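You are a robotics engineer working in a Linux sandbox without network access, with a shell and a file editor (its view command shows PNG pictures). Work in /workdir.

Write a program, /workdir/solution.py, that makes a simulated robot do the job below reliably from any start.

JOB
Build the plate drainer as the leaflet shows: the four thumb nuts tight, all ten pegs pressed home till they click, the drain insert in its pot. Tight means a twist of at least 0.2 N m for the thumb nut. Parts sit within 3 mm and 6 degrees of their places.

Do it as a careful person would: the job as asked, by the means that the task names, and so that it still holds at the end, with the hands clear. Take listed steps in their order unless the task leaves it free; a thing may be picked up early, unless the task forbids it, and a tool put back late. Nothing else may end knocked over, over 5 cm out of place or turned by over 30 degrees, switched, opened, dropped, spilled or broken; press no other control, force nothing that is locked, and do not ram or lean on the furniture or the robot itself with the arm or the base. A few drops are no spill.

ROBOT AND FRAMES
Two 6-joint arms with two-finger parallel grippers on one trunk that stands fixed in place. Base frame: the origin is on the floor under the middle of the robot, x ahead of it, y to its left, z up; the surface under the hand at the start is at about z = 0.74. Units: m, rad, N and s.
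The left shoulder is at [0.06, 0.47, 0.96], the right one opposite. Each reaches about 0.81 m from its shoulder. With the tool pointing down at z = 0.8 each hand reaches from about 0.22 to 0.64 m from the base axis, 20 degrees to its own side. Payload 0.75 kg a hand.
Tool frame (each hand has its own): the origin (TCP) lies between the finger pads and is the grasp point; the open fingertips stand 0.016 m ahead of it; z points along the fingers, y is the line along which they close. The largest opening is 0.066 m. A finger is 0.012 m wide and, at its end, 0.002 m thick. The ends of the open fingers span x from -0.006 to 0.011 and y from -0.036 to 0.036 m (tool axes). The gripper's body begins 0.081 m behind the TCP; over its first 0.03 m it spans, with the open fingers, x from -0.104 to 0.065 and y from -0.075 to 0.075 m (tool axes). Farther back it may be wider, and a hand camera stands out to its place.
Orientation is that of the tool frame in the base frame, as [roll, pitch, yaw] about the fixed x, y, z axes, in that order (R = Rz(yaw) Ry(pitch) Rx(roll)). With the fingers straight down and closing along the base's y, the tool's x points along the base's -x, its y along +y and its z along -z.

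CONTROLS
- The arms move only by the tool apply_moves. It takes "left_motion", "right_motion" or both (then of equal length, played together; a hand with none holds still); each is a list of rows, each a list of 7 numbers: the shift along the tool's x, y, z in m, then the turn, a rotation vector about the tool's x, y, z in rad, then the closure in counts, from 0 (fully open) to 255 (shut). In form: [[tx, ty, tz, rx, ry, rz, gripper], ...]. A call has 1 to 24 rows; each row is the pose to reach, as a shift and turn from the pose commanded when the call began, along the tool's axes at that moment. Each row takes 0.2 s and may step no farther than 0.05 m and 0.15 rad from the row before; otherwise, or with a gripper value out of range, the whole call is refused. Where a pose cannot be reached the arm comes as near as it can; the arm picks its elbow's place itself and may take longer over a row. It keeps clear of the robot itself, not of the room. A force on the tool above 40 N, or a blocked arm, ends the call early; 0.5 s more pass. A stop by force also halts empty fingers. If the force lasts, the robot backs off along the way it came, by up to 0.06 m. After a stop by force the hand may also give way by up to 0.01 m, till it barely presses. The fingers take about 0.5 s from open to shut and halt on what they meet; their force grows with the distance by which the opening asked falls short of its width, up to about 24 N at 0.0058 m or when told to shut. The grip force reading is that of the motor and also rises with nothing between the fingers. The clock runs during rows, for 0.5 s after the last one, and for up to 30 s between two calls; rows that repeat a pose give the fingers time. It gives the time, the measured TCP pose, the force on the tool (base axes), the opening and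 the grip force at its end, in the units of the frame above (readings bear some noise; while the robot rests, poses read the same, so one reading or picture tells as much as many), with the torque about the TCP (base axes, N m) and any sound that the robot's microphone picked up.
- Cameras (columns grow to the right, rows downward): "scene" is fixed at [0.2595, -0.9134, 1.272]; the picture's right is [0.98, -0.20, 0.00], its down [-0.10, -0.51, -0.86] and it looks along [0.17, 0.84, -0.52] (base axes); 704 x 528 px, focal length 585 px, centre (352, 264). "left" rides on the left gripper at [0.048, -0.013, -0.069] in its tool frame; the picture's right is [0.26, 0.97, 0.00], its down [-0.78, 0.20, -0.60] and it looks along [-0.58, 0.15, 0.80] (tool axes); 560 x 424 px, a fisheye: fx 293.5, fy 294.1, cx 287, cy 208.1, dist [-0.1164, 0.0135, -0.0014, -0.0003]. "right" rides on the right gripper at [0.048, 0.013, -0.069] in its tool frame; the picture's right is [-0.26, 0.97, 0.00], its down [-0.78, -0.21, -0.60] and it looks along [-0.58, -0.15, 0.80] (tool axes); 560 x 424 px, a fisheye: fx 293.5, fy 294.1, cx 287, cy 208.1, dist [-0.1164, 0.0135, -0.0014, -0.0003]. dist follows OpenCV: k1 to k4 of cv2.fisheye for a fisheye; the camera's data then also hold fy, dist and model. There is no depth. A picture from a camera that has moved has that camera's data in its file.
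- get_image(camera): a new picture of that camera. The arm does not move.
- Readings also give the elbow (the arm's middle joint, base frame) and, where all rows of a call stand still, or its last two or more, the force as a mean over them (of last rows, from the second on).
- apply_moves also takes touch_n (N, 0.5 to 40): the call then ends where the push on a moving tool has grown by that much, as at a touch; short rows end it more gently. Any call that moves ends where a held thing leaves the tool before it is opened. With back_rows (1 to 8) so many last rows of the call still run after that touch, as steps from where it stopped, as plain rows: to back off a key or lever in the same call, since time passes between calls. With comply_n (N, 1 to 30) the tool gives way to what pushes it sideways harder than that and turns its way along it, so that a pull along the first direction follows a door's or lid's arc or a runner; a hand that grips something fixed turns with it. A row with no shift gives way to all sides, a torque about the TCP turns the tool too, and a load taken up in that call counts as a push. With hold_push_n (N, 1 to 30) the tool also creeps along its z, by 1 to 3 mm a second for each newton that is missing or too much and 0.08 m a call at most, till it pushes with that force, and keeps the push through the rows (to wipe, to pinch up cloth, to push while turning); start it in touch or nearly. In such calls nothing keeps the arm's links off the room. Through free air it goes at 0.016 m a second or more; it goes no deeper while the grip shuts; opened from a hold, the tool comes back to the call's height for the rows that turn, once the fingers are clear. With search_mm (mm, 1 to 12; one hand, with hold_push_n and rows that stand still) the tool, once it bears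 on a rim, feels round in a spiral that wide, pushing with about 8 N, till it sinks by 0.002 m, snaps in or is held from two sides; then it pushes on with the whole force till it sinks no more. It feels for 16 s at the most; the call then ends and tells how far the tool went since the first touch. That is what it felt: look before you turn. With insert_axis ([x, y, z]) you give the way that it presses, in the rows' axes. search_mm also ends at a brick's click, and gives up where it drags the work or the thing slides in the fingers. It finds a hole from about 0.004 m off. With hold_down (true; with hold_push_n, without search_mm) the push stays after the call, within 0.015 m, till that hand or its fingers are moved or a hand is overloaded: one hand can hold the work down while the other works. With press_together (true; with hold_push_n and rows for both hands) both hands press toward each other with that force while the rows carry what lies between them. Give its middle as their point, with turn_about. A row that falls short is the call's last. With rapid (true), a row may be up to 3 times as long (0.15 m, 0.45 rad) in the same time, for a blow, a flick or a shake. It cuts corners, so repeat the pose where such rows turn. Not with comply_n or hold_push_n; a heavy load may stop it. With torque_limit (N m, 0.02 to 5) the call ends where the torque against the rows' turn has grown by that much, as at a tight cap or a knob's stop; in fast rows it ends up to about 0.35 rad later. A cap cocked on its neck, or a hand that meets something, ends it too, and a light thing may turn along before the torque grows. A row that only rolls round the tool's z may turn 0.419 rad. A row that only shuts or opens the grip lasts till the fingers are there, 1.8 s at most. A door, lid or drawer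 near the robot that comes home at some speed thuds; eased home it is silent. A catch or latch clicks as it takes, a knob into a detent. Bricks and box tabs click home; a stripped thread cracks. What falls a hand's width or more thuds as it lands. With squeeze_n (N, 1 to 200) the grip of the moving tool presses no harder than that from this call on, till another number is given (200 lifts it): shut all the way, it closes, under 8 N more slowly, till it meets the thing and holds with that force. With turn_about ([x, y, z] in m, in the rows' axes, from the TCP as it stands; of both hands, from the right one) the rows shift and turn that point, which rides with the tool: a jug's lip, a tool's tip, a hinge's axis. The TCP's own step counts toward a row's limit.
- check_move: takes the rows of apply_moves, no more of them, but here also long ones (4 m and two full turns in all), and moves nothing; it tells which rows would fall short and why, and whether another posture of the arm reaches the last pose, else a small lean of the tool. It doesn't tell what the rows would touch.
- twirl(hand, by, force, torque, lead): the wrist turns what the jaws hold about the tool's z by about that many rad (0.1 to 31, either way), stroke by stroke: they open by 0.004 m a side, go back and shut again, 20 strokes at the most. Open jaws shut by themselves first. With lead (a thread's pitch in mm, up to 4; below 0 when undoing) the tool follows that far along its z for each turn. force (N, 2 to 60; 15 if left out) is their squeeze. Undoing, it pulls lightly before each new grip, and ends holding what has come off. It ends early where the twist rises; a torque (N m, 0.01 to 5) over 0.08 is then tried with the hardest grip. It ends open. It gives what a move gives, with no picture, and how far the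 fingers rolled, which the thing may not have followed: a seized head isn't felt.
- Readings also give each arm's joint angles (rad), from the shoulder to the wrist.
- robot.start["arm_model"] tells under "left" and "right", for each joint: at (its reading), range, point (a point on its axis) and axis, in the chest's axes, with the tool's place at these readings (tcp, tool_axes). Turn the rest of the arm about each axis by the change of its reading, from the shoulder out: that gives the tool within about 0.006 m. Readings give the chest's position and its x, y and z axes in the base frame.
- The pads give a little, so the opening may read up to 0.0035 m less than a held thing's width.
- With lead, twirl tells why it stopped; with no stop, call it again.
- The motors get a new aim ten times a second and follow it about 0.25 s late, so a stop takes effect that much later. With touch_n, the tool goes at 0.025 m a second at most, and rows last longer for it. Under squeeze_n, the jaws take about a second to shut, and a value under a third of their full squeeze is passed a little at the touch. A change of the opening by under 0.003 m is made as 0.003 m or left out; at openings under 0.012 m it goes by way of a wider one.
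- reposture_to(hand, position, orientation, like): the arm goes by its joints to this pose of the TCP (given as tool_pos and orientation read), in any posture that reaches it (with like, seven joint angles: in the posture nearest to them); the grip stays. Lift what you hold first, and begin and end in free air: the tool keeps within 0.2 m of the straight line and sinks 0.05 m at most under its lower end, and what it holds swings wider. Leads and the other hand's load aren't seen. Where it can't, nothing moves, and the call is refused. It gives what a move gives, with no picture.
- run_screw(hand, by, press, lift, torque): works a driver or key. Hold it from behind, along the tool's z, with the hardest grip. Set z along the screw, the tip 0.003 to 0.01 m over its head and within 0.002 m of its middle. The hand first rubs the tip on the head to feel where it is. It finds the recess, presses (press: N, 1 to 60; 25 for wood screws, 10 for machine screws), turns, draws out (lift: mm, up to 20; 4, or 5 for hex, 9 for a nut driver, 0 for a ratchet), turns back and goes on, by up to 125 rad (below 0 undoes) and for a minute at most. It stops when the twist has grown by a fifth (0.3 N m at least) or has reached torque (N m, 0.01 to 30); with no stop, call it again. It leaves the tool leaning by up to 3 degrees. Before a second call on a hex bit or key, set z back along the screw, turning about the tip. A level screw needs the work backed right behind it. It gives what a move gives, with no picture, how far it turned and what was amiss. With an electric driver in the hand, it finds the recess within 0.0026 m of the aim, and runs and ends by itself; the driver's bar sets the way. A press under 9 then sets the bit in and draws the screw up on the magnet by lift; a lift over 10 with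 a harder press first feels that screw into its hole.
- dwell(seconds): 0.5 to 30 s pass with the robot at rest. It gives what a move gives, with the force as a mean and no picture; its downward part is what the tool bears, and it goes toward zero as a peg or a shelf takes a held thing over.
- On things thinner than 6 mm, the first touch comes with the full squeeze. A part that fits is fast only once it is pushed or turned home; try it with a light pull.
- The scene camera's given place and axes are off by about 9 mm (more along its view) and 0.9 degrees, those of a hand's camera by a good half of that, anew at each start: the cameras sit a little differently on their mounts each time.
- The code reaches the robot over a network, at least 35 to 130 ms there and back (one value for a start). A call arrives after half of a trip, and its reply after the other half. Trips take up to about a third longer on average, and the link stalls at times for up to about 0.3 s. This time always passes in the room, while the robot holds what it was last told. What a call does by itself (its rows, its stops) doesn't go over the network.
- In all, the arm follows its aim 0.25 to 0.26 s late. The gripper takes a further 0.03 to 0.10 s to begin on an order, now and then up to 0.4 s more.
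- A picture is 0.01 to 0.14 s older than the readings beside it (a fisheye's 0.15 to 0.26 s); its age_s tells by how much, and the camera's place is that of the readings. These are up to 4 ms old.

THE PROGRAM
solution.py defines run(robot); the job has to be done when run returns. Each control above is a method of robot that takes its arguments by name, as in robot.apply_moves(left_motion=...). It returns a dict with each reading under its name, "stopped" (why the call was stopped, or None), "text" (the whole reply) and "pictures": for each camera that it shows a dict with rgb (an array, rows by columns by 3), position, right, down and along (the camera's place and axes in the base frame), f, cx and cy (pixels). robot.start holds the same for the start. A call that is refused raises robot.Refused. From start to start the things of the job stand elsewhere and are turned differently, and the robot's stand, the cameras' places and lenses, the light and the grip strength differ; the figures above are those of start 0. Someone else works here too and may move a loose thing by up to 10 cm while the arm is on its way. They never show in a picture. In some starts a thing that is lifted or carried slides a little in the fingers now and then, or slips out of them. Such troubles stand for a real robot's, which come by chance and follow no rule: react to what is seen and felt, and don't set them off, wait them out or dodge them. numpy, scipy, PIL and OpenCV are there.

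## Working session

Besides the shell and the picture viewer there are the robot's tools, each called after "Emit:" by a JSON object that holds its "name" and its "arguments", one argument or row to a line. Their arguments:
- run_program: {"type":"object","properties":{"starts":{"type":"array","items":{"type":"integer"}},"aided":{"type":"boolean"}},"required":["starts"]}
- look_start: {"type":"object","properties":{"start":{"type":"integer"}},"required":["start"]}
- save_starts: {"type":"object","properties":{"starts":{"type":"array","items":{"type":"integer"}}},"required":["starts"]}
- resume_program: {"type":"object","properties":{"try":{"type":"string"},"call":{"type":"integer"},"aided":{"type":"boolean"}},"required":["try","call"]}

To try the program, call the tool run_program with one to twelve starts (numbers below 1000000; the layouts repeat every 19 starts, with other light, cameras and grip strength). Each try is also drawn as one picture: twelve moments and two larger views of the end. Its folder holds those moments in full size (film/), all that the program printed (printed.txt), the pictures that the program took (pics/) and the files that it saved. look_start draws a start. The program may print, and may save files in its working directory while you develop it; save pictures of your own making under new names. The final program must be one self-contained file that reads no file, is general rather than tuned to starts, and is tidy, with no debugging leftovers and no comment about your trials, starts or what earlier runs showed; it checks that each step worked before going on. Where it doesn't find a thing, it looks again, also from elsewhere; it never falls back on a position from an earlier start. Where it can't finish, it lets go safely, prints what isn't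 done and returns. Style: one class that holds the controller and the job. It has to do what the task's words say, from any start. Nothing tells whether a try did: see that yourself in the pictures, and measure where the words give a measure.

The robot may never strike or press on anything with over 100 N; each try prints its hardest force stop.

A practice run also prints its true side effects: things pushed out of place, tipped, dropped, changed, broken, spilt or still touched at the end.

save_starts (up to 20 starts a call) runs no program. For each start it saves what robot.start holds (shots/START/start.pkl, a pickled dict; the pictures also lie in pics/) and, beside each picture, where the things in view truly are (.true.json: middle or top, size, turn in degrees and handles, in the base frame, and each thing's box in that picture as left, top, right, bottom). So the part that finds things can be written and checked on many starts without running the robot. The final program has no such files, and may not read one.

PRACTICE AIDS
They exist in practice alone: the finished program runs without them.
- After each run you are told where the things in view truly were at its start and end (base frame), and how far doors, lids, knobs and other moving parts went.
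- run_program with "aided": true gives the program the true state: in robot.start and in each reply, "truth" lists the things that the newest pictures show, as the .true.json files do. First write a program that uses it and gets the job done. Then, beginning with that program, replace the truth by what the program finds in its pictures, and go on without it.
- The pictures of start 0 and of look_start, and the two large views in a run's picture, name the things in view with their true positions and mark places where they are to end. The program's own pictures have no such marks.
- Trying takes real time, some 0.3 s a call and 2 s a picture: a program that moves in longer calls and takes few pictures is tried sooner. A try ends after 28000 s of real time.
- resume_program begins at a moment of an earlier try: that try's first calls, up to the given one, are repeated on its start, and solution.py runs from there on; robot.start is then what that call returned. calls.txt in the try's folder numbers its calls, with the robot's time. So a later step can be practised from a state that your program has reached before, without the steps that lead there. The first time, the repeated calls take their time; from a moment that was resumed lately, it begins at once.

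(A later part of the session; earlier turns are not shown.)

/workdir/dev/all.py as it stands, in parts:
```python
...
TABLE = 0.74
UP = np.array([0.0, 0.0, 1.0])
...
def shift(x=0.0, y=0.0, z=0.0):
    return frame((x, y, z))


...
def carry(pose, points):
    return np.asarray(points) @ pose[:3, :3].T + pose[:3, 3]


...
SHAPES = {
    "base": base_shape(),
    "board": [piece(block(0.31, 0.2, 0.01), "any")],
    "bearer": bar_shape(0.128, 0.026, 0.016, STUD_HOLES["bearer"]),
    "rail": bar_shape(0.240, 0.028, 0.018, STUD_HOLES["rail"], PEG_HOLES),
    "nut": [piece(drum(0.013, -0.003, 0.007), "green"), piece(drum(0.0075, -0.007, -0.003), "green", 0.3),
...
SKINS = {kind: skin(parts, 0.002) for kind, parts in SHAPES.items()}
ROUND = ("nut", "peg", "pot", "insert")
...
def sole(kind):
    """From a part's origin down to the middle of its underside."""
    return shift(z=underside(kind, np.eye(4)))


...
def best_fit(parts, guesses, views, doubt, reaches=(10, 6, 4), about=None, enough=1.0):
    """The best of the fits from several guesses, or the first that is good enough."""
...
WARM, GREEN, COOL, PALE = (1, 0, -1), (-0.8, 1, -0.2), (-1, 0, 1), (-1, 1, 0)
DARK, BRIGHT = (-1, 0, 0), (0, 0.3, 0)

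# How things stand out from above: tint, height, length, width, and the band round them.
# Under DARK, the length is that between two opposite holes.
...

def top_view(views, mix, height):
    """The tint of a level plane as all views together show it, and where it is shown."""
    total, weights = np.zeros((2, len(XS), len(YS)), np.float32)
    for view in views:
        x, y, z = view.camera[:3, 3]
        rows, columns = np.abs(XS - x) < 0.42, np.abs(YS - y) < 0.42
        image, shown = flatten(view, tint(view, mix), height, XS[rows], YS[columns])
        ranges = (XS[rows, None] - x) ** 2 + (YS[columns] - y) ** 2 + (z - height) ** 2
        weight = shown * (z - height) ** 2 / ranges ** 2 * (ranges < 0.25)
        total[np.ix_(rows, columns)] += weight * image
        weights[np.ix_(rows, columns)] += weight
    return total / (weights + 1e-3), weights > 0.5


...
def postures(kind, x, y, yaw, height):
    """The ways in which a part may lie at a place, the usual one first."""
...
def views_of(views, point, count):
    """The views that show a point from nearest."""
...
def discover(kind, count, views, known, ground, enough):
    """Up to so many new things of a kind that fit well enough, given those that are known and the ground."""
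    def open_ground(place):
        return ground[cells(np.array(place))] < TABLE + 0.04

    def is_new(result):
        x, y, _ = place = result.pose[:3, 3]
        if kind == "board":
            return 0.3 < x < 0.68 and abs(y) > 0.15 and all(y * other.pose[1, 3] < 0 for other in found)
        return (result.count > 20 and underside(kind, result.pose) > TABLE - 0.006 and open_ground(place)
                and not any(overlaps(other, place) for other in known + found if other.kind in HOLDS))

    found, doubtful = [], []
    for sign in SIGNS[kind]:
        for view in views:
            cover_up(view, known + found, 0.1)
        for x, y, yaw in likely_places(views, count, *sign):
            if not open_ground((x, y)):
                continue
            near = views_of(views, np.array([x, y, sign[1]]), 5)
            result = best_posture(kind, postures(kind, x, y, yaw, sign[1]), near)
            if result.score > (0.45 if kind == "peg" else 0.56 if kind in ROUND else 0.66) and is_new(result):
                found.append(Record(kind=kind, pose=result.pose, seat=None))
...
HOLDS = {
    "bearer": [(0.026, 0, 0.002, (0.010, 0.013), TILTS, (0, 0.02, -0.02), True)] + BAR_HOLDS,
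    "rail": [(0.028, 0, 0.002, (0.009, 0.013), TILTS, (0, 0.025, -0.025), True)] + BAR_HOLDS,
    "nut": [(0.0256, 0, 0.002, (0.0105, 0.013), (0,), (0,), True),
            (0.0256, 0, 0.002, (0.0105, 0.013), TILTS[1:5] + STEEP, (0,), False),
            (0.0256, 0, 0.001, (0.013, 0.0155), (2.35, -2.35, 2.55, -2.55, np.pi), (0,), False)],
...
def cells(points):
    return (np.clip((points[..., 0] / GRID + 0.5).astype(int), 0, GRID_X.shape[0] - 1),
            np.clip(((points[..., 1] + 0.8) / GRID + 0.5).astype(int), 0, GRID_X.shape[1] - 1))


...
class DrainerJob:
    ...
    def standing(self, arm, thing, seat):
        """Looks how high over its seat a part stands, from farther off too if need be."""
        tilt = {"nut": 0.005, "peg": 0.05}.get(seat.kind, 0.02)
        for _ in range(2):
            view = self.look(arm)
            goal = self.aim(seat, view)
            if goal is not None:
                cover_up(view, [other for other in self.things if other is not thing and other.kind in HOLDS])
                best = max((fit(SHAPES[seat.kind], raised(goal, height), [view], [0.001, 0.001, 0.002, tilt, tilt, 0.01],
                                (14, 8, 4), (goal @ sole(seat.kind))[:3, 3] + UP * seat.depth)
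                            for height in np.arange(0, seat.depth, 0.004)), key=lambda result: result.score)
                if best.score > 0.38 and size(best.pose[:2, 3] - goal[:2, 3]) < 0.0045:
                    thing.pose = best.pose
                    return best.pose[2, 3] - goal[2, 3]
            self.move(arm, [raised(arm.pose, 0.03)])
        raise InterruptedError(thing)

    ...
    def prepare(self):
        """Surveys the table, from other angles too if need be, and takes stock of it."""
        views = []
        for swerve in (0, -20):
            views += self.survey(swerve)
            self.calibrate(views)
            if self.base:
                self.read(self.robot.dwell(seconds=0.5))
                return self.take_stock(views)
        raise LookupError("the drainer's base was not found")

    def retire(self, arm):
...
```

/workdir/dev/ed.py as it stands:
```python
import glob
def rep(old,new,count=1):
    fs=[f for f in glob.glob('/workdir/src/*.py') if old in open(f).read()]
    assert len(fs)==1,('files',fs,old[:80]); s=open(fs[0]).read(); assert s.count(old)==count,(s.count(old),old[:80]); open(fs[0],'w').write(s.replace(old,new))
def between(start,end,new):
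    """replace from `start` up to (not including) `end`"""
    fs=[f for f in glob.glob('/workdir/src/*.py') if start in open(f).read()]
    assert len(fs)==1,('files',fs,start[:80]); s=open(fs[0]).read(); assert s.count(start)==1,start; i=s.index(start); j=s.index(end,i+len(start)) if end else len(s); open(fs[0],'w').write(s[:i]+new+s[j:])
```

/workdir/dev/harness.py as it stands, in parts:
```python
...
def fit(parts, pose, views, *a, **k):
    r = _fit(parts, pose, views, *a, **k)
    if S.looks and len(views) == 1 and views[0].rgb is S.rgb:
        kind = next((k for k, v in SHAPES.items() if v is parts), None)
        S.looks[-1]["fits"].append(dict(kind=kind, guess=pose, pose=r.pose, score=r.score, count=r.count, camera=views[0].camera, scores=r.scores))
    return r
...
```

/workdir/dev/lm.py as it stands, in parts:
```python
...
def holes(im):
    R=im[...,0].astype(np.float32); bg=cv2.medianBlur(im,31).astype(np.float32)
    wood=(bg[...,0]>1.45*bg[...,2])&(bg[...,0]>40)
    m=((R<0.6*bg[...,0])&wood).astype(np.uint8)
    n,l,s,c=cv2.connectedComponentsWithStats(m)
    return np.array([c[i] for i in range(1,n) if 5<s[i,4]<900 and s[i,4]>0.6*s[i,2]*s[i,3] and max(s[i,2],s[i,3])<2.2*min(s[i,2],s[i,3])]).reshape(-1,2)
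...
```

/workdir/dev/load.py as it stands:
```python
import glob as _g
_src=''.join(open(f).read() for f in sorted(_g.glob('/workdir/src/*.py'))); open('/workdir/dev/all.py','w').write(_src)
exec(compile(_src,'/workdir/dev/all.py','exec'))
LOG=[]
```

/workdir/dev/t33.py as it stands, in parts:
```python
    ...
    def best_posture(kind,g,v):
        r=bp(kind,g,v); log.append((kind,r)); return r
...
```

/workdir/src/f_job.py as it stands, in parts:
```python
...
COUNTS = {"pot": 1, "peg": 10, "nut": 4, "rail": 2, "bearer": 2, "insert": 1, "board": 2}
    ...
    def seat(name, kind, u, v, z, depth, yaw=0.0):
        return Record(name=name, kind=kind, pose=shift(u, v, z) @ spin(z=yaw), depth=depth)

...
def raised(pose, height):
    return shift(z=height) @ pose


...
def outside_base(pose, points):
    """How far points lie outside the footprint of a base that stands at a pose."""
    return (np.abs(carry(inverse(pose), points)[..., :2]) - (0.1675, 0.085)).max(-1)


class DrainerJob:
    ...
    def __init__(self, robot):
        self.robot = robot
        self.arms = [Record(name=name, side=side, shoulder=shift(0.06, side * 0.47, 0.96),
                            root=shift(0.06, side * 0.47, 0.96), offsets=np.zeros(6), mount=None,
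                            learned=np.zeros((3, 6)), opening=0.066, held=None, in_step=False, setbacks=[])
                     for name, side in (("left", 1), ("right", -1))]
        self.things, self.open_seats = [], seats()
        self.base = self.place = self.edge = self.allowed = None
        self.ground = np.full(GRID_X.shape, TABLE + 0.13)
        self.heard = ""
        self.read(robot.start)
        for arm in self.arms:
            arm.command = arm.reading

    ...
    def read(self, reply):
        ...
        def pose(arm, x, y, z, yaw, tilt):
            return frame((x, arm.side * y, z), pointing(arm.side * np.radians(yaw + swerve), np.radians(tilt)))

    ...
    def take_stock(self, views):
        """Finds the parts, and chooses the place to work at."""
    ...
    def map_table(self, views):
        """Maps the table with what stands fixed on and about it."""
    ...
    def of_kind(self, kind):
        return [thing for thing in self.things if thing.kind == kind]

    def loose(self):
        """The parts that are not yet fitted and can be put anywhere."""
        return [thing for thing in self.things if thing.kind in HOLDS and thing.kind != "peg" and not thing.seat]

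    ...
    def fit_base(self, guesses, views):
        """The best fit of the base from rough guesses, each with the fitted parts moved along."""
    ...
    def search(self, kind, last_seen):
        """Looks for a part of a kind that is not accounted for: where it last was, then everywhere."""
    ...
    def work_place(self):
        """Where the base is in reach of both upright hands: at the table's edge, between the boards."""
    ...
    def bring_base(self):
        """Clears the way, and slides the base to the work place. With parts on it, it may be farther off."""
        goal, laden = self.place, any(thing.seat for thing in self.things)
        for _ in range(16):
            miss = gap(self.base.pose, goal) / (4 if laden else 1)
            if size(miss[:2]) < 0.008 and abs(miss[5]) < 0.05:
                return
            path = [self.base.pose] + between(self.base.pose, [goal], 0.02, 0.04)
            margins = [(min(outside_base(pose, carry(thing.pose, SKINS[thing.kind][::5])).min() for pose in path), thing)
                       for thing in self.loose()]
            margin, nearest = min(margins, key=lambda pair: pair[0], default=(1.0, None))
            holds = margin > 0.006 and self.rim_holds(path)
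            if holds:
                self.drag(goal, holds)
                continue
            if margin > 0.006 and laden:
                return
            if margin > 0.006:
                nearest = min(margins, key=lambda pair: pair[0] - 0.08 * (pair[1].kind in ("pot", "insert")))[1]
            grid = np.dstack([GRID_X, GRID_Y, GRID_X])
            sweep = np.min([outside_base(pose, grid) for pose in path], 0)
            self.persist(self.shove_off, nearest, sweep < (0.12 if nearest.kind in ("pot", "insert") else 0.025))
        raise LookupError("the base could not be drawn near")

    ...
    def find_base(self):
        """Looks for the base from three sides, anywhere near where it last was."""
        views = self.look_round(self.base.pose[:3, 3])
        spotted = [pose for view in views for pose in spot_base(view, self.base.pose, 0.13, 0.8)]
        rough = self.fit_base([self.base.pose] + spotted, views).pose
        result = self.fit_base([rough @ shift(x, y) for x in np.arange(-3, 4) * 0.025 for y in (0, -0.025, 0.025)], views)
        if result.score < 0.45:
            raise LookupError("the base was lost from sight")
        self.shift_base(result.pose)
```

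```bash
cd /workdir && cat dev/t33.py; echo ------; cat dev/off.py; echo ------; cat dev/t1.py; echo -----; sed -n 1,80p dev/t14.py; echo ----; cat build.py; grep -n "ground" dev/*.py | grep -v "^dev/e1" | head -30
```

```text
exec(open('/workdir/dev/t14.py').read().split("if __name__")[0])
def one(run):
    cv2.setNumThreads(1)
    j,V=surveyed(run); vars(j).update(pickle.load(open('dev/cache/J%s.pkl'%run[9:],'rb')))
    for v in V: v.arm=j.arms[v.arm.name=='right']; j.register(v)
    global best_posture
    bp=_bp; log=[]
    def best_posture(kind,g,v):
        r=bp(kind,g,v); log.append((kind,r)); return r
    j.ground=np.full(GRID_X.shape,TABLE+.13); j.take_stock(V); o='%s(%d)'%(run[4:],int(run[9:])%19)
    for kind in COUNTS:
        rs=[r for k,r in log if k==kind]; acc=[r for r in rs if any(r.pose is t.pose for t in j.things)]
        rej=[r for r in rs if r.count>20 and all(size(r.pose[:3,3]-t.pose[:3,3])>.03 for t in j.of_kind(kind))]
        o+=' %s %s/%.2f'%(kind[:3],' '.join('%.2f'%s for s in sorted(r.score for r in acc)[:2]),max([r.score for r in rej],default=0))
    if len(sys.argv)>1:
        for k,r in log:
            if k=='peg' and r.score>.2: print(r.pose[:3,3],'l%.0f %.2f'%(np.degrees(lean(r.pose)),r.score),r.scores.round(2),r.count,any(r.pose is t.pose for t in j.things))
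    return o
_bp=best_posture
R=[r for r in allruns() if len(sys.argv)<2 or r[9:] in sys.argv[1:]]
with mp.Pool(2) as p:
    for o in p.imap(one,R): print(o,flush=True)
------
"""offline planner test with a teleporting world: ./py dev/off.py [starts]"""
import sys,glob,pickle,time
sys.path.insert(0,'/workdir/dev')
exec(open('/workdir/dev/load.py').read())
np.set_printoptions(precision=3,suppress=True,linewidth=200)
import multiprocessing as mp
def desc(arm,tool):
    q,s=backward(inverse(arm.root)@tool); return '%s s%.3f t%d'%(arm.name[0].upper(),s[0],np.degrees(lean(tool)))
class Off(DrainerJob):
    def read(s,r):
        for a in s.arms: a.reading=np.eye(4)
    def pick(s,thing,way):
        s.out.append('  pick %s %s l%d %s a%.2f c%.1f'%(thing.kind,thing.pose[:3,3],np.degrees(lean(thing.pose)),desc(way.arm,thing.pose@way.tool),way.grip.family[1],way.cost)); a=way.arm; a.held,a.hold,a.in_hand=thing,way.grip,way.held; s.n+=1; s.worst=max(s.worst,way.cost); return True
    def put_down(s,arm,rel,rest):
        s.out[-1]+=' -> put %s l%d/%d %s'%(rest[:3,3],np.degrees(lean(rel)),np.degrees(lean(rest)),desc(arm,rel@inverse(arm.in_hand))); arm.held.pose=rest; arm.held=None
    def fit_in(s,arm,seat,ends):
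        goal=s.base.pose@seat.pose; tools=shift(z=.003)@goal@TURNINGS[seat.kind]@inverse(arm.in_hand); c,i=cheapest(arm,tools,arm.hold.width+.002,s.land(arm.held))
        s.out[-1]+=' => %s %s c%.1f'%(seat.name,desc(arm,tools[i]),c); arm.held.pose=goal; arm.held=None
    def screw(s,*a): return True
    press=check=screw
    def search(s,kind,p): raise LookupError('no plan for %s at %s'%(kind,p))
    def persist(s,f,*a):
        try: return f(*a)
        except InterruptedError as e: s.search(e.args[0].kind,e.args[0].pose[:3,3])
    def drag(s,goal,holds): s.out.append('  drag %s -> %s'%(s.base.pose[:2,3],goal[:2,3])); s.shift_base(goal)
def load(n,cls=Off):
    j=cls.__new__(cls); fresh=cls(Record(start=None)); vars(j).update(vars(fresh)); vars(j).update(pickle.load(open(f'/workdir/dev/cache/J{n}.pkl','rb'))); j.open_seats=seats(); j.place=j.work_place(); j.out=[]; j.n=0; j.worst=0
    for a in j.arms: a.pose=frame((0.29,a.side*0.42,1.02),pointing(0))
    return j
def job(n):
    cv2.setNumThreads(1); t0=time.time(); j=load(n); err=''
    try:
        j.bring_base()
        while j.open_seats: j.install(j.open_seats[0]); j.open_seats.pop(0)
    except LookupError as e: err=' FAIL '+str(e)
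    open(f'/workdir/v/off{n}.txt','w').write('\n'.join(j.out)+'\n')
    return '%s(%d) base y%d picks %d worst %.1f %ds%s'%(n,n%19,j.base.pose[1,3]*1000,j.n,j.worst,time.time()-t0,err)
ALL=sorted(int(p.split('/J')[-1][:-4]) for p in glob.glob('/workdir/dev/cache/J*.pkl'))
if __name__=='__main__':
    R=[n for n in ALL if len(sys.argv)<2 or str(n) in sys.argv[1:]]
    with mp.Pool(2) as p:
        for o in p.imap(job,R): print(o,flush=True)
------
exec(open('/workdir/dev/rp.py').read())
def one(run):
    cv2.setNumThreads(1); t0=time.time(); j,V=surveyed(run); n=[]
    adj=j.adjust
    def adjust(s): n.append('%d+%d'%tuple(sum(v.arm is a for v,_ in s) for a in j.arms)); return adj(s)
    j.adjust=adjust; j.calibrate(V); t1=time.time()
    if not j.base: return run+' NO BASE '+str(n)
    j.take_stock(V); o='%s(%d) %s base %s cal %ds stock %ds '%(run,int(run[9:])%19,' '.join(n),np.round(j.base.pose[:2,3]*1000),t1-t0,time.time()-t1)
    o+=' '.join('%s!!%d'%(k,len(j.of_kind(k))) for k,c in COUNTS.items() if len(j.of_kind(k))!=c)
    pickle.dump({k:v for k,v in vars(j).items() if k not in('robot','adjust')},open('dev/cache/J%s.pkl'%run[9:],'wb')); return o
R=[r for r in allruns() if len(sys.argv)<2 or r[9:] in sys.argv[1:]]
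with mp.Pool(2) as p:
    for o in p.imap(one,R): print(o,flush=True)
-----
exec(open('/workdir/dev/rp.py').read())
import zlib
np.set_printoptions(precision=4,suppress=True,linewidth=200)
def job_at(run,ck):
    j=Rep(Record(start=None)); vars(j).update(pickle.loads(zlib.decompress(open(f'/workdir/runs/{run}/ck/{ck}.pkl','rb').read()))); return j
def at_look(j,L):
    v=view_of(L); seats_={s.name:s for s in seats()}
    j.things=[Record(kind=k,pose=p,seat=seats_.get(s)) for k,p,s,h in L['things']]; j.base=j.things[0]
    arm=j.arms[L['arm']=='right']; v.arm=arm; arm.pose=L['pose']
    for a in j.arms: a.held=None
    if L['held']: arm.held=[t for t,x in zip(j.things,L['things']) if x[3]][0]; arm.in_hand=L['held'][1]
    return arm,v
if __name__=='__main__':
    D=rundata('039_start42'); j=job_at('039_start42',263)
    V=[at_look(j,D['by'][n])[1] for n in (283,285,287)]; t0=time.time()
    print('edge nut',[(t.pose[:3,3],np.degrees(lean(t.pose))) for t in discover('nut',1,V,j.things,j.ground,.56)],time.time()-t0)
    D=rundata('039_start38'); j=job_at('039_start38',848); seat=seats()[-1]
    for L in D['looks']:
        if L['n']>848 and 'things' in L:
            arm,v=at_look(j,L); ins=j.of_kind('insert')
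            if arm.held and size(arm.held.pose[:2,3]-(j.base.pose@seat.pose)[:2,3])<.02:
                g=arm.in_hand; s=j.sight_held(arm,v); r=fit(SHAPES['insert'],arm.in_hand,[Record(lens=v.lens,rgb=v.rgb,cover=v.hand,camera=arm.mount)],[.001]*3+[.01]*3,(4,))
                print(L['n'],'held',s,'%.2f'%r.score,r.scores,gap(g,arm.in_hand)*1000)
            elif ins and size(ins[0].pose[:2,3]-(j.base.pose@seat.pose)[:2,3])<.01:
                j.look=lambda a:v; j.move=lambda *a,**k:None
                try: print(L['n'],'standing',j.standing(arm,ins[0],seat))
                except InterruptedError: print(L['n'],'standing ASTRAY')
----
import sys,glob
src=''.join(open(f).read() for f in sorted(glob.glob('/workdir/src/*.py')))
if sys.argv[1:]!=['final']:
    cfg=eval('dict(%s)'%','.join(sys.argv[1:]))
    src+='\n\nCFG = %r\n'%cfg+open('/workdir/dev/harness.py').read()
compile(src,'solution.py','exec'); open('/workdir/solution.py','w').write(src); print(len(src.splitlines()),'lines')
dev/all.py:639:def discover(kind, count, views, known, ground, enough):
dev/all.py:640:    """Up to so many new things of a kind that fit well enough, given those that are known and the ground."""
dev/all.py:641:    def open_ground(place):
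dev/all.py:642:        return ground[cells(np.array(place))] < TABLE + 0.04
dev/all.py:648:        return (result.count > 20 and underside(kind, result.pose) > TABLE - 0.006 and open_ground(place)
dev/all.py:656:            if not open_ground((x, y)):
dev/all.py:731:def relief(ground, things):
dev/all.py:733:    heights = ground.copy()
dev/all.py:1035:        self.ground = np.full(GRID_X.shape, TABLE + 0.13)
dev/all.py:1169:        return relief(self.ground, [thing for thing in self.things if thing is not without])
dev/all.py:1290:            self.things += discover(kind, count, views, self.things, self.ground, 0.4)
dev/all.py:1306:        self.ground = TABLE + np.maximum.reduce([leaflet, basket, stand, holders])
dev/all.py:1307:        self.allowed = (ahead > 0.015) & (ahead < 0.45) & (np.abs(aside) < 0.58) & (self.ground == TABLE)
dev/all.py:1420:            found = discover(kind, 1, views[-9:], self.things, self.ground, 0.56)
dev/all.py:1424:            found = discover(kind, 1, views, self.things, self.ground, 0.4)
dev/all.py:1508:                        lenient(relief(self.ground, others), 0.006 if thing.kind == "nut" else 0.002), any_grip, True))
dev/all.py:1514:            ends = endings(self.arms, seat.kind, self.place @ seat.pose, relief(self.ground, []))
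dev/t14.py:16:    print('edge nut',[(t.pose[:3,3],np.degrees(lean(t.pose))) for t in discover('nut',1,V,j.things,j.ground,.56)],time.time()-t0)
dev/t15.py:6:f=discover('pot',1,V,j.things,j.ground,.56); print([(t.pose[:3,3],t.pose[:3,2]) for t in f],time.time()-t0)
dev/t16.py:6:b=j.ground>TABLE+.14; b&=GRID_Y<-.4
dev/t17.py:12:    b=(st['ground']>TABLE+.14)&(GRID_Y<-.4); x0,y0=GRID_X[b].min(),GRID_Y[b].max()
dev/t28.py:23:    C=[(s,p) for s in SIGNS['insert']+[(DARK,.753,.0322,.003,.003)] for p in likely_places(V,1,*s)[:12] if j.ground[cells(np.array(p[:2]))]<TABLE+.04]
dev/t33.py:10:    j.ground=np.full(GRID_X.shape,TABLE+.13); j.take_stock(V); o='%s(%d)'%(run[4:],int(run[9:])%19)
```

```bash
cd /workdir && cp -r src /tmp/src_ctx14a && cat > dev/e1.py <<'EOF'
exec(open('/workdir/dev/ed.py').read())
between('# How things stand out from above', 'def top_view', '''# How things stand out from above: tint, height, length, width, and the band round them;
# last, how well the shape then has to fit. Under DARK, the length is that between two opposite holes.
SIGNS = {
    "pot": [(GREEN, 0.785, 0.075, 0.075, 0.030, 0.56), (GREEN, 0.760, 0.060, 0.060, 0.030, 0.56),
            (GREEN, 0.776, 0.065, 0.065, 0.030, 0.56)],
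    "peg": [(GREEN, 0.827, 0.009, 0.009, 0.008, 0.34), (GREEN, 0.752, 0.011, 0.011, 0.008, 0.56),
            (GREEN, 0.850, 0.009, 0.009, 0.008, 0.45), (GREEN, 0.784, 0.011, 0.011, 0.008, 0.56)],
    "nut": [(GREEN, 0.753, 0.018, 0.018, 0.012, 0.56), (GREEN, 0.787, 0.018, 0.018, 0.012, 0.56)],
    "rail": [(DARK, 0.767, 0.208, 0.006, 0.006, 0.66), (DARK, 0.758, 0.208, 0.006, 0.006, 0.66),
             (WARM, 0.759, 0.240, 0.030, 0.010, 0.66)],
    "bearer": [(DARK, 0.757, 0.090, 0.006, 0.006, 0.66), (DARK, 0.766, 0.090, 0.006, 0.006, 0.66),
               (WARM, 0.755, 0.128, 0.028, 0.010, 0.66)],
    "insert": [(COOL, 0.750, 0.040, 0.040, 0.015, 0.56), (COOL, 0.756, 0.100, 0.012, 0.015, 0.56),
               (DARK, 0.753, 0.032, 0.003, 0.003, 0.56)],
    "board": [(BRIGHT, 0.750, 0.310, 0.200, 0.020, 0.66), (PALE, 0.750, 0.310, 0.200, 0.020, 0.66)],
}


''')
between('def discover(', '    def is_new(result)', '''def discover(kind, count, views, known, field, enough):
    """Up to so many new things of a kind in a field of the table, the doubtful ones only if they fit well enough."""
''')
rep('''> TABLE - 0.006 and open_ground(place)''','''> TABLE - 0.006 and field[cells(place)]''')
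rep('''    for sign in SIGNS[kind]:
        for view in views:''','''    for *sign, good in SIGNS[kind]:
        for view in views:''')
rep('''            if not open_ground((x, y)):
                continue
            near = views_of(views, np.array([x, y, sign[1]]), 5)
            result = best_posture(kind, postures(kind, x, y, yaw, sign[1]), near)
            if result.score > (0.45 if kind == "peg" else 0.56 if kind in ROUND else 0.66) and is_new(result):''',
'''            place = np.array([x, y, sign[1]])
            if not field[cells(place)]:
                continue
            result = best_posture(kind, postures(kind, x, y, yaw, place[2]), views_of(views, place, 5))
            if result.score > good and is_new(result):''')
rep('self.base = self.place = self.edge = self.allowed = None','self.base = self.place = self.edge = self.field = self.allowed = None')
rep('''            self.things += discover(kind, count, views, self.things, self.ground, 0.4)
        self.map_table(views)
        self.place = self.work_place()
''','''            self.things += discover(kind, count, views, self.things, self.field, 0.5 if kind in HOLDS else 0.4)
        self.map_table(views)
        self.place = self.work_place()

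    def complete_stock(self, views):
        """Looks from close by for the parts that the survey has left in doubt."""
        for kind in HOLDS:
            with suppress(LookupError):
                while len(self.of_kind(kind)) < COUNTS[kind]:
                    hints = discover(kind, 1, views, self.things, self.field, 0.25) + [self.base]
                    self.search(kind, hints[0].pose[:3, 3])
''')
rep('''        self.ground = TABLE + np.maximum.reduce([leaflet, basket, stand, holders])
''','''        fixtures = np.maximum.reduce([leaflet, basket, stand])
        self.ground, self.field = TABLE + np.maximum(fixtures, holders), fixtures < 0.02
''')
rep('views[-9:], self.things, self.ground, 0.56)','views[-9:], self.things, self.field, 0.56)')
rep('discover(kind, 1, views, self.things, self.ground, 0.4)','discover(kind, 1, views, self.things, self.field, 0.4)')
rep('''                return self.take_stock(views)
''','''                self.take_stock(views)
                return self.complete_stock(views)
''')
rep('''            margins = [(min(outside_base(pose, carry(thing.pose, SKINS[thing.kind][::5])).min() for pose in path), thing)
                       for thing in self.loose()]
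''','''            clouds = [(carry(thing.pose, SKINS[thing.kind][::5]), thing) for thing in self.loose()]
            margins = [(min(outside_base(pose, cloud).min() for pose in path), thing) for cloud, thing in clouds]
''')
rep('''        result = self.fit_base([rough @ shift(x, y) for x in np.arange(-3, 4) * 0.025 for y in (0, -0.025, 0.025)], views)
''','''        guesses = [rough @ shift(x, y) for x in np.arange(-3, 4) * 0.025 for y in (0, -0.025, 0.025)]
        result = self.fit_base(guesses, views)
''')
rep('''                best = max((fit(SHAPES[seat.kind], raised(goal, height), [view], [0.001, 0.001, 0.002, tilt, tilt, 0.01],
                                (14, 8, 4), (goal @ sole(seat.kind))[:3, 3] + UP * seat.depth)
                            for height in np.arange(0, seat.depth, 0.004)), key=lambda result: result.score)
''','''                guesses = [raised(goal, height) for height in np.arange(0, seat.depth, 0.004)]
                best = best_fit(SHAPES[seat.kind], guesses, [view], [0.001, 0.001, 0.002, tilt, tilt, 0.01],
                                (14, 8, 4), (goal @ sole(seat.kind))[:3, 3] + UP * seat.depth)
''')
EOF
python3 dev/e1.py; awk 'length>120' src/*.py; cat dev/harness.py; sed -i 's/j.ground=np.full(GRID_X.shape,TABLE+.13); j.take_stock/j.take_stock/' dev/t33.py
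```

```text
# ======== development harness (not part of the final file)
import os, pickle, zlib, time, traceback
LOG = []
np.set_printoptions(precision=4, suppress=True, linewidth=220)
OUT = open("log.txt", "w", buffering=1)
S = Record(n=0, t=0.0, depth=0, looks=[], truth=None, job=None, calls=[], moves=[], t0=time.time())
def say(*a): OUT.write("  " * S.depth + " ".join(map(str, a)) + "\n")
def mm(v): return "(" + ",".join("%.1f" % (1000 * x) for x in v) + ")"
def brief(a):
    if isinstance(a, Record):
        if hasattr(a, "side"): return a.name
        if hasattr(a, "depth"): return a.name
        if hasattr(a, "kind"): return "%s@%s l%d" % (a.kind, mm(a.pose[:3, 3]), np.degrees(lean(a.pose)))
        if hasattr(a, "grip"): return "%s a%.2f r%.1f o%.0f c%.1f" % (a.arm.name, a.grip.family[1], a.grip.family[0], a.grip.opening * 1000, a.cost)
        return "."
    if isinstance(a, np.ndarray): return mm(a[:3, 3]) + "l%d" % np.degrees(lean(a)) if a.shape == (4, 4) else str(a) if a.size < 7 else "."
    if isinstance(a, (list, dict, tuple)): return "."
    if isinstance(a, float): return "%.4g" % a
    return str(a)
class Proxy:
    def __init__(s, robot): s._r = robot; s.start = robot.start; s.Refused = robot.Refused
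    def __getattr__(s, name):
        def call(**kw):
            try: r = getattr(s._r, name)(**kw)
            except s.Refused as e:
                say("REFUSED", name, e); raise
            S.n += 1
            if "truth" in r: S.truth = r["truth"]
            if "time_s" in r and name != "get_image":
                S.t = r["time_s"]; hs = [h for h in ("left", "right") if h + "_motion" in kw or kw.get("hand") == h]
                o = "#%d %.1f %s" % (S.n, S.t, name[:3])
                for h in hs:
                    arm = S.job.arms[h == "right"]; P = frame(r[h + "_tool_pos"], Rotation.from_euler("xyz", r[h + "_orientation"]).as_matrix())
                    q, st = backward(inverse(arm.shoulder) @ P); T = arm.root @ forward(q[0] + arm.offsets)[0]
                    o += " %s%s %s s%.3f q5=%.2f F%s Tz%.2f w%.1f" % (h[0].upper(), len(kw.get(h + "_motion", [])), mm(T[:3, 3]), st[0], q[0][5], np.round(r[h + "_wrist_force"]).astype(int).tolist(), np.dot(r[h + "_ft_torque"], P[:3, 2]), 1000 * r[h + "_grip_width"])
                if r.get("stopped"): o += " STOP " + str(r["stopped"])[:150]
                if "short by" in r["text"]: o += " SHORT " + r["text"][max(r["text"].find("short by") - 40, 0):][:160].replace("\n", " ")
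                if r.get("heard"): o += " HEARD " + str(r["heard"])
                say(o); S.calls.append((S.n, name, kw, {k: v for k, v in r.items() if k not in ("pictures", "truth")}))
            return r
        return call
_fit = fit
def fit(parts, pose, views, *a, **k):
    r = _fit(parts, pose, views, *a, **k)
    if S.looks and len(views) == 1 and views[0].rgb is S.rgb:
        kind = next((k for k, v in SHAPES.items() if v is parts), None)
        S.looks[-1]["fits"].append(dict(kind=kind, guess=pose, pose=r.pose, score=r.score, count=r.count, camera=views[0].camera, scores=r.scores))
    return r
S.rgb = None
def dump():
    pickle.dump(dict(looks=S.looks, calls=S.calls, moves=S.moves), open("looks.pkl", "wb"))
class Dev(DrainerJob):
    def picture(s, arm):
        v = DrainerJob.picture(s, arm); S.rgb = v.rgb
        S.looks.append(dict(n=S.n, arm=arm.name, lens=v.lens, given=v.given, reading=v.reading, width=v.width, truth=S.truth, fits=[]))
        return v
    def look(s, arm):
        v = DrainerJob.look(s, arm)
        S.looks[-1].update(camera=v.camera, mount=arm.mount, pose=arm.pose, held=arm.held and (arm.held.kind, arm.in_hand), things=[(t.kind, t.pose, t.seat and t.seat.name, t is arm.held) for t in s.things])
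        say("look #%d" % S.n); return v
    def move(s, arm, goals, **k):
        q0 = arm.joints; r = DrainerJob.move(s, arm, goals, **k); e = gap(goals[-1], arm.pose)
        S.moves.append(dict(n=S.n, arm=arm.name, q0=q0, q=arm.joints, aim=backward(inverse(arm.shoulder) @ arm.command)[0][0], want=backward(inverse(arm.root) @ goals[-1])[0][0] - arm.offsets, way=arm.way, k=k, e=e, done=r, held=arm.held and arm.held.kind))
        say("   e" + mm(e[:3]), "".join(map(str, arm.way))); return r
    def checkpoint(s):
        os.makedirs("ck", exist_ok=True)
        open("ck/%d.pkl" % S.n, "wb").write(zlib.compress(pickle.dumps({k: v for k, v in vars(s).items() if k != "robot" and not callable(v)}), 1)); dump()
        say("CHECKPOINT", S.n, "t %.0f wall %.0f" % (S.t, time.time() - S.t0))
def traced(name, short):
    inner = getattr(Dev, name)
    def outer(s, *a, **k):
        head = name + " " + " ".join(x for x in map(brief, a) if x != ".")
        if name == "install" or (name == "bring_base" and not getattr(S, "brought", 0) and not setattr(S, "brought", 1)) or (name in CFG.get("ck", ())): s.checkpoint()
        if name == "install" and (CFG.get("stop") and CFG["stop"] in a[0].name): raise LookupError("dev stop")
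        if name == "install" and any(x in a[0].name for x in CFG.get("skip", ())): return
        if name == "install": S.seat_t = S.t
        if name == "pick" and S.t - getattr(S, "seat_t", S.t) > 520: raise LookupError("dev time limit")
        if not short: say(">", head)
        f0 = len(S.looks[-1]["fits"]) if S.looks else 0; l0 = len(S.looks)
        S.depth += 1
        err = None
        try: r = inner(s, *a, **k)
        except InterruptedError as e: err = e; r = "ASTRAY"
        finally: S.depth -= 1
        if short:
            fits = S.looks[-1]["fits"][f0:] if len(S.looks) == l0 and l0 else []
            best = max(fits, key=lambda f: f["score"], default=None)
            say("-", head, "=", brief(r), "" if not best else "[%d fits s%.2f n%d d%s r%s]" % (len(fits), best["score"], best["count"], mm(gap(fits[0]["guess"], best["pose"])[:3]), mm(gap(fits[0]["guess"], best["pose"])[3:])))
        else: say("<", name, brief(r))
        if err: raise err
        return r
    setattr(Dev, name, outer)
for n in "bring_base install pick put_down restage set_aside drag find_base fit_in enter lodge sink screw tighten press check line_up find_again search let_go prepare wiggle travel swivel make_room start retire".split():
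    if hasattr(Dev, n): traced(n, False)
for n in "sight_base sight_loose sight_held aim standing".split():
    if hasattr(Dev, n): traced(n, True)
def run(robot):
    p = Proxy(robot)
    if CFG.get("resume"):
        job = Dev.__new__(Dev); vars(job).update(pickle.loads(zlib.decompress(open(CFG["resume"], "rb").read()))); job.robot = p
        S.n = int(os.path.basename(CFG["resume"])[:-4]); job.prepare = lambda: None
        if CFG.get("nodrag"): job.bring_base = lambda: None
        for a in job.arms: a.setbacks = getattr(a, "setbacks", [])
        if not hasattr(job, "place"): job.place = job.work_place()
    else: job = Dev(p)
    S.job = job
    try:
        if CFG.get("script"): exec(open(CFG["script"]).read(), {**globals(), "job": job})
        else: job.run()
    except Exception:
        say(traceback.format_exc()); print(traceback.format_exc()[-700:])
    dump(); print("calls %d sim %.0f wall %.0f" % (S.n, S.t, time.time() - S.t0))
```

```bash
cd /workdir && timeout 570 ./py dev/t33.py
```

```text
start19(0) pot 0.85/0.00 peg 0.71 0.73/0.00 nut 0.78 0.80/0.00 rai 0.73 0.76/0.21 bea 0.76 0.84/0.27 ins 0.63/0.00 boa 0.80 0.85/0.00
start20(1) pot 0.88/0.00 peg 0.67 0.69/0.00 nut 0.60 0.69/0.00 rai 0.79 0.80/0.22 bea 0.76 0.81/0.00 ins 0.65/0.00 boa 0.81 0.91/0.24
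start21(2) pot 0.87/0.00 peg 0.69 0.70/0.00 nut 0.78 0.81/0.00 rai 0.78 0.83/0.00 bea 0.71 0.82/0.32 ins 0.71/0.00 boa 0.83 0.88/0.00
start22(3) pot 0.84/0.00 peg 0.68 0.68/0.00 nut 0.78 0.84/0.00 rai 0.79 0.86/0.25 bea 0.77 0.83/0.32 ins 0.63/0.00 boa 0.86 0.91/0.00
start23(4) pot 0.87/0.00 peg 0.74 0.74/0.00 nut 0.76 0.77/0.00 rai 0.78 0.81/0.00 bea 0.81 0.86/0.00 ins 0.62/0.00 boa 0.89 0.89/0.00
start24(5) pot 0.87/0.00 peg 0.66 0.67/0.00 nut 0.70 0.73/0.00 rai 0.79 0.81/0.18 bea 0.73 0.75/0.30 ins 0.63/0.00 boa 0.84 0.85/0.00
start25(6) pot 0.89/0.00 peg 0.69 0.70/0.00 nut 0.79 0.80/0.00 rai 0.70 0.74/0.19 bea 0.73 0.75/0.36 ins 0.64/0.00 boa 0.81 0.86/0.00
start26(7) pot 0.70/0.00 peg 0.59 0.59/0.00 nut 0.74 0.75/0.00 rai 0.65 0.73/0.45 bea 0.68 0.84/0.34 ins 0.59/0.00 boa 0.78 0.86/0.00
start27(8) pot 0.85/0.00 peg 0.66 0.70/0.00 nut 0.79 0.80/0.00 rai 0.81 0.83/0.29 bea 0.77 0.82/0.22 ins 0.81/0.31 boa 0.82 0.92/0.00
start28(9) pot 0.77/0.00 peg 0.67 0.68/0.00 nut 0.74 0.74/0.00 rai 0.67 0.67/0.27 bea 0.65 0.80/0.26 ins 0.75/0.00 boa 0.80 0.84/0.00
start29(10) pot 0.81/0.00 peg 0.70 0.70/0.00 nut 0.75 0.79/0.00 rai 0.79 0.83/0.24 bea 0.81 0.85/0.27 ins 0.75/0.00 boa 0.87 0.89/0.00
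start30(11) pot 0.82/0.00 peg 0.68 0.69/0.00 nut 0.64 0.81/0.00 rai 0.71 0.76/0.21 bea 0.76 0.84/0.27 ins 0.65/0.00 boa 0.79 0.95/0.00
start31(12) pot 0.87/0.00 peg 0.74 0.76/0.00 nut 0.81 0.82/0.00 rai 0.80 0.83/0.59 bea 0.83 0.85/0.35 ins 0.70/0.00 boa 0.91 0.93/0.00
start33(14) pot 0.82/0.00 peg 0.72 0.72/0.00 nut 0.78 0.83/0.00 rai 0.83 0.83/0.00 bea 0.80 0.80/0.00 ins 0.70/0.00 boa 0.83 0.90/0.49
start34(15) pot 0.84/0.00 peg 0.70 0.70/0.00 nut 0.69 0.77/0.00 rai 0.73 0.73/0.18 bea 0.73 0.80/0.00 ins 0.61/0.00 boa 0.73 0.87/0.00
start35(16) pot 0.83/0.00 peg 0.67 0.69/0.00 nut 0.72 0.73/0.00 rai 0.67 0.69/0.00 bea 0.68 0.74/0.00 ins 0.60/0.00 boa 0.68 0.85/0.29
start36(17) pot 0.82/0.00 peg 0.70 0.70/0.00 nut 0.77 0.81/0.00 rai 0.74 0.78/0.27 bea 0.77 0.81/0.00 ins 0.66/0.00 boa 0.80 0.89/0.00
start37(18) pot 0.85/0.00 peg 0.66 0.67/0.00 nut 0.79 0.81/0.00 rai 0.82 0.83/0.00 bea 0.84 0.85/0.00 ins 0.64/0.00 boa 0.76 0.91/0.00
start38(0) pot 0.90/0.00 peg 0.75 0.77/0.00 nut 0.77 0.81/0.00 rai 0.76 0.76/0.00 bea 0.70 0.81/0.21 ins 0.70/0.00 boa 0.85 0.89/0.00
start40(2) pot 0.80/0.00 peg 0.45 0.49/0.00 nut 0.60 0.66/0.00 rai 0.66 0.68/0.48 bea 0.61 0.78/0.36 ins 0.67/0.00 boa 0.80 0.83/0.56
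start41(3) pot 0.80/0.00 peg 0.72 0.72/0.00 nut 0.75 0.75/0.00 rai 0.72 0.79/0.44 bea 0.81 0.81/0.22 ins 0.64/0.00 boa 0.86 0.88/0.00
start42(4) pot 0.84/0.00 peg 0.56 0.64/0.00 nut 0.67 0.69/0.00 rai 0.68 0.78/0.00 bea 0.75 0.77/0.00 ins 0.61/0.00 boa 0.75 0.76/0.00
start39(1) pot 0.93/0.00 peg 0.77 0.78/0.00 nut 0.63 0.79/0.00 rai 0.76 0.78/0.20 bea 0.74 0.81/0.00 ins 0.72/0.00 boa 0.86 0.87/0.00
start43(5) pot 0.85/0.00 peg 0.60 0.64/0.00 nut 0.58 0.62/0.00 rai 0.82 0.83/0.18 bea 0.71 0.84/0.42 ins 0.67/0.00 boa 0.82 0.86/0.00
start46(8) pot 0.87/0.00 peg 0.72 0.75/0.00 nut 0.75 0.80/0.00 rai 0.72 0.80/0.20 bea 0.76 0.76/0.57 ins 0.73/0.40 boa 0.86 0.88/0.00
start49(11) pot 0.80/0.00 peg 0.66 0.66/0.00 nut 0.57 0.76/0.00 rai 0.77 0.79/0.25 bea 0.77 0.77/0.00 ins 0.64/0.00 boa 0.84 0.85/0.19
start52(14) pot 0.75/0.00 peg 0.65 0.66/0.00 nut 0.69 0.76/0.00 rai 0.78 0.84/0.00 bea 0.76 0.84/0.40 ins 0.57/0.00 boa 0.84 0.90/0.00
start54(16) pot 0.80/0.00 peg 0.38 0.43/0.00 nut 0.56 0.62/0.00 rai 0.81 0.87/0.00 bea 0.85 0.85/0.00 ins /0.39 boa 0.77 0.92/0.52
start55(17) pot 0.78/0.00 peg 0.66 0.67/0.00 nut 0.77 0.79/0.00 rai 0.84 0.84/0.23 bea 0.87 0.88/0.00 ins 0.52/0.18 boa 0.90 0.91/0.00
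start59(2) pot 0.86/0.00 peg 0.57 0.66/0.00 nut 0.65 0.67/0.00 rai 0.76 0.84/0.00 bea 0.75 0.80/0.29 ins 0.69/0.00 boa 0.79 0.88/0.59
start44(6) pot 0.81/0.00 peg 0.62 0.66/0.00 nut 0.75 0.77/0.00 rai 0.78 0.83/0.27 bea 0.79 0.83/0.37 ins 0.67/0.00 boa 0.78 0.86/0.00
start45(7) pot 0.92/0.00 peg 0.73 0.74/0.00 nut 0.74 0.82/0.00 rai 0.78 0.82/0.19 bea 0.80 0.88/0.25 ins 0.71/0.00 boa 0.83 0.94/0.57
start48(10) pot 0.73/0.00 peg 0.54 0.55/0.00 nut 0.68 0.70/0.00 rai 0.78 0.84/0.26 bea 0.74 0.82/0.42 ins 0.59/0.00 boa 0.77 0.86/0.16
start51(13) pot 0.80/0.00 peg 0.68 0.69/0.00 nut 0.76 0.78/0.00 rai 0.79 0.82/0.00 bea 0.79 0.80/0.00 ins 0.64/0.00 boa 0.86 0.87/0.00
```

```bash
cd /workdir && python3 build.py "stop='left bearer'"
```

```text
2173 lines
```

Emit:
{"name": "run_program", "arguments": {
  "starts": [54]
}}

```text
start 54: the program ran to its end; ended at 213 s after 129 calls; force stops 0; side effects: none; picture: runs/048_start54/film.png
truly, at the start (base frame, m): drainer base middle [0.518, -0.048, 0.764], turned -87.0 degrees; short bearer middle [0.508, 0.413, 0.748], turned 25.0 degrees; peg rail middle [0.475, 0.271, 0.759], turned -5.0 degrees; short bearer middle [0.388, 0.066, 0.748], turned 97.0 degrees; peg rail middle [0.481, 0.336, 0.759], turned -5.0 degrees; cutlery pot middle [0.369, -0.225, 0.78], turned 18.0 degrees; drain insert middle [0.302, -0.448, 0.79], turned -56.0 degrees; thumb nut middle [0.327, -0.076, 0.747], turned -63.0 degrees; thumb nut middle [0.559, -0.336, 0.757], turned 142.0 degrees; thumb nut middle [0.6, -0.243, 0.752], turned 77.0 degrees; thumb nut middle [0.505, -0.473, 0.747], turned 121.0 degrees; plate peg middle [0.43, -0.28, 0.792], turned -91.0 degrees; plate peg middle [0.43, -0.318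, 0.792], turned -91.0 degrees; plate peg middle [0.429, -0.356, 0.792], turned -91.0 degrees; plate peg middle [0.428, -0.394, 0.792], turned -91.0 degrees; plate peg middle [0.428, -0.432, 0.792], turned -91.0 degrees
truly, at the end (base frame, m): drainer base middle [0.38, -0.017, 0.764], turned -89.0 degrees; short bearer middle [0.508, 0.413, 0.748], turned 25.0 degrees; peg rail middle [0.475, 0.271, 0.759], turned -5.0 degrees; short bearer middle [0.381, -0.084, 0.754], turned 1.0 degrees; peg rail middle [0.481, 0.336, 0.759], turned -5.0 degrees; cutlery pot middle [0.48, -0.557, 0.78], turned 18.0 degrees; drain insert middle [0.302, -0.448, 0.79], turned -56.0 degrees; thumb nut middle [0.544, -0.405, 0.757], turned -63.0 degrees; thumb nut middle [0.559, -0.336, 0.757], turned 142.0 degrees; thumb nut middle [0.6, -0.243, 0.752], turned 77.0 degrees; thumb nut middle [0.505, -0.473, 0.747], turned 121.0 degrees; plate peg middle [0.43, -0.28, 0.792], turned -91.0 degrees; plate peg middle [0.43, -0.318, 0.792], turned -91.0 degrees; plate peg middle [0.429, -0.356, 0.792], turned -91.0 degrees; plate peg middle [0.428, -0.394, 0.792], turned -91.0 degrees; plate peg middle [0.428, -0.432, 0.792], turned -91.0 degrees
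Stopped: dev stop. Not done: left bearer, far rail, near rail, far right nut, near right nut, far left nut, near left nut, peg 1 of the far row, peg 2 of the far row, peg 3 of the far row, peg 4 of the far row, peg 5 of the far row, peg 1 of the near row, peg 2 of the near row, peg 3 of the near row, peg 4 of the near row, peg 5 of the near row, pot, insert
calls 129 sim 213 wall 315
```

```bash
cd /workdir && grep -v "^ *e(" runs/048_start54/log.txt | sed -n 1,70p | cut -c1-170; python3 build.py
```

```text
> prepare 
  #1 1.4 rep R0 (273.4,-149.1,1027.5) s0.470 q5=0.99 F[5, 8, 3] Tz-0.01 w66.0
  #2 3.3 rep L0 (271.9,147.8,1026.1) s0.471 q5=-0.99 F[6, -10, 4] Tz0.07 w66.0
  #3 4.4 app L2 (270.2,149.4,1028.9) s0.469 q5=-0.99 F[6, -9, 4] Tz0.00 w66.0 R2 (270.5,-150.8,1031.0) s0.468 q5=0.99 F[6, 7, 3] Tz-0.00 w66.0
  #6 6.5 app L5 (400.1,149.8,998.5) s0.524 q5=-0.75 F[-10, 7, -4] Tz-0.03 w66.0 R5 (398.9,-150.2,999.2) s0.524 q5=0.76 F[-8, -7, -4] Tz0.01 w66.0
  #9 8.6 app L5 (499.0,146.7,919.8) s0.519 q5=-0.35 F[2, -2, 4] Tz-0.04 w66.0 R5 (499.2,-150.5,916.6) s0.516 q5=0.34 F[-1, 1, 2] Tz0.04 w66.0
  #12 11.6 app L9 (420.7,149.4,900.2) s0.431 q5=0.95 F[9, -7, -2] Tz0.03 w66.0 R9 (420.4,-150.4,901.7) s0.430 q5=-0.95 F[8, 6, -1] Tz0.03 w66.0
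  #15 14.6 app L10 (419.1,190.4,929.2) s0.493 q5=1.90 F[-10, 6, -2] Tz-0.04 w66.0 R10 (419.4,-191.1,929.5) s0.493 q5=-1.90 F[-6, -4, -1] Tz0.01 w66.0
  #18 17.8 app L11 (421.4,359.6,971.7) s0.414 q5=1.06 F[10, -2, 2] Tz0.03 w66.0 R11 (419.5,-360.3,969.9) s0.412 q5=-1.06 F[6, 2, 0] Tz0.03 w66.0
  #21 21.0 app L11 (560.2,399.5,1001.6) s0.527 q5=-0.15 F[-13, 2, -5] Tz0.02 w66.0 R11 (559.3,-399.7,997.0) s0.525 q5=0.15 F[-12, -2, -3] Tz0.01 w66.0
  #24 23.8 app L9 (559.2,300.8,980.2) s0.571 q5=-1.37 F[-16, 5, -5] Tz0.03 w66.0 R9 (559.9,-300.4,979.2) s0.572 q5=1.37 F[-14, -5, -4] Tz0.00 w66.0
  #27 26.0 app L6 (468.1,150.1,930.9) s0.522 q5=-1.90 F[12, -7, 1] Tz0.02 w66.0 R6 (471.2,-151.3,932.9) s0.524 q5=1.90 F[12, 6, 1] Tz-0.03 w66.0
  #30 28.6 app L8 (469.6,170.9,931.2) s0.441 q5=-2.71 F[10, -5, 0] Tz-0.06 w66.0 R8 (469.6,-169.9,931.6) s0.441 q5=2.71 F[9, 5, -1] Tz0.02 w66.0
  #33 32.9 app L16 (360.8,299.1,930.0) s0.385 q5=-0.87 F[8, -4, -2] Tz-0.05 w66.0 R16 (359.1,-300.8,930.5) s0.384 q5=0.86 F[8, 4, -1] Tz0.10 w66.0
  #36 35.1 app L6 (420.3,417.7,1018.3) s0.446 q5=-0.15 F[-10, 1, -4] Tz-0.02 w66.0 R6 (417.9,-419.9,1021.6) s0.446 q5=0.14 F[-6, -1, -3] Tz0.03 w66.0
  #39 37.1 app L5 (277.9,400.1,1030.4) s0.354 q5=-0.31 F[7, -1, 3] Tz0.02 w66.0 R5 (278.2,-396.4,1031.8) s0.356 q5=0.32 F[7, 1, 1] Tz-0.02 w66.0
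  #42 43.1 dwe
  > search insert [ 0.2977 -0.4481  0.7914]
    > travel right (309.7,-447.0,900.0)l11
      #43 60.3 app R17 (310.3,-447.8,900.0) s0.251 q5=1.44 F[0, 1, 3] Tz0.02 w66.0
    < travel True
    look #44
    > travel right (309.7,-447.0,900.0)l11
      #45 64.8 app R18 (310.0,-446.4,900.1) s0.251 q5=-0.07 F[0, 0, -2] Tz0.01 w66.0
    < travel True
    look #46
    > travel right (309.7,-447.0,900.0)l11
      #47 69.3 app R18 (310.9,-447.2,900.3) s0.251 q5=-1.57 F[-1, 0, 1] Tz0.06 w66.0
    < travel True
    look #48
  < search None
< prepare None
CHECKPOINT 48 t 69 wall 111
> bring_base 
  > restage bearer@(390.0,65.6,747.7) l0
    > pick bearer@(390.0,65.6,747.7) l0 right a-0.52 r0.0 o44 c1.0
      > travel right (390.1,64.1,802.4)l29
        #49 74.8 app R20 (389.2,61.7,800.2) s0.550 q5=-1.11 F[-3, -3, 2] Tz0.00 w66.0
        #50 75.7 app R1 (389.2,61.7,800.0) s0.550 q5=-1.12 F[-3, -3, 4] Tz-0.02 w66.0
      < travel True
      look #51
      - sight_loose bearer@(390.0,65.6,747.7) l0 = None [1 fits s0.94 n128 d(-0.6,-0.6,-0.9) r(1.7,-3.6,-0.7)]
      #52 77.1 app R3 (389.3,61.7,787.2) s0.550 q5=-1.12 F[-2, -2, 3] Tz-0.04 w44.1
      #53 78.1 app R2 (390.5,63.4,792.2) s0.549 q5=-1.13 F[8, 9, -4] Tz0.05 w44.1
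      #54 79.6 app R4 (389.9,63.3,758.9) s0.550 q5=-1.18 F[-5, -6, 4] Tz-0.02 w44.1
      #55 80.5 app R1 (389.9,63.5,759.1) s0.550 q5=-1.18 F[-1, -1, -1] Tz0.03 w24.9
      #56 82.2 app R5 (388.1,62.5,782.1) s0.548 q5=-1.16 F[4, 7, -5] Tz0.05 w24.9
    < pick True
    > put_down right (372.0,-548.0,748.0)l0 (372.0,-548.0,748.0)l0
      > travel right (371.1,-549.2,785.3)l29
        #57 86.9 app R20 (493.9,-408.3,873.0) s0.408 q5=-1.72 F[9, -1, -2] Tz-0.01 w24.9
        #58 89.8 app R11 (370.4,-550.9,785.2) s0.293 q5=-2.32 F[2, 0, 3] Tz-0.05 w24.9
      < travel True
      look #59
      - sight_held right = True [1 fits s0.68 n149 d(0.4,0.4,0.7) r(1.5,-7.0,4.9)]
      #60 91.4 app R4 (370.8,-550.8,761.2) s0.294 q5=-2.44 F[-1, 0, 3] Tz-0.05 w24.9
      > let_go right 0.042
        #61 92.7 app R1 (370.1,-551.9,761.0) s0.294 q5=-2.44 F[0, 2, 1] Tz-0.04 w42.0
        #62 94.6 app R6 (364.8,-559.2,801.8) s0.293 q5=-2.27 F[-1, 1, -6] Tz0.05 w42.0
      < let_go None
      look #63
      - sight_loose bearer@(371.5,-549.3,748.0) l0 = None [1 fits s0.58 n134 d(-1.3,0.4,-0.3) r(-1.4,-0.3,13.4)]
    < put_down None
  < restage True
  > restage nut@(326.7,-75.6,744.9) l0
    > pick nut@(326.7,-75.6,744.9) l0 right a0.26 r0.0 o44 c0.4
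      > travel right (331.4,-70.9,798.1)l14
        #64 100.1 app R20 (333.1,-69.5,795.5) s0.534 q5=0.08 F[-6, -10, 0] Tz-0.03 w66.0
        #65 101.3 app R3 (333.3,-69.3,795.5) s0.534 q5=0.08 F[-6, -9, 1] Tz-0.01 w66.0
      < travel True
2173 lines
```

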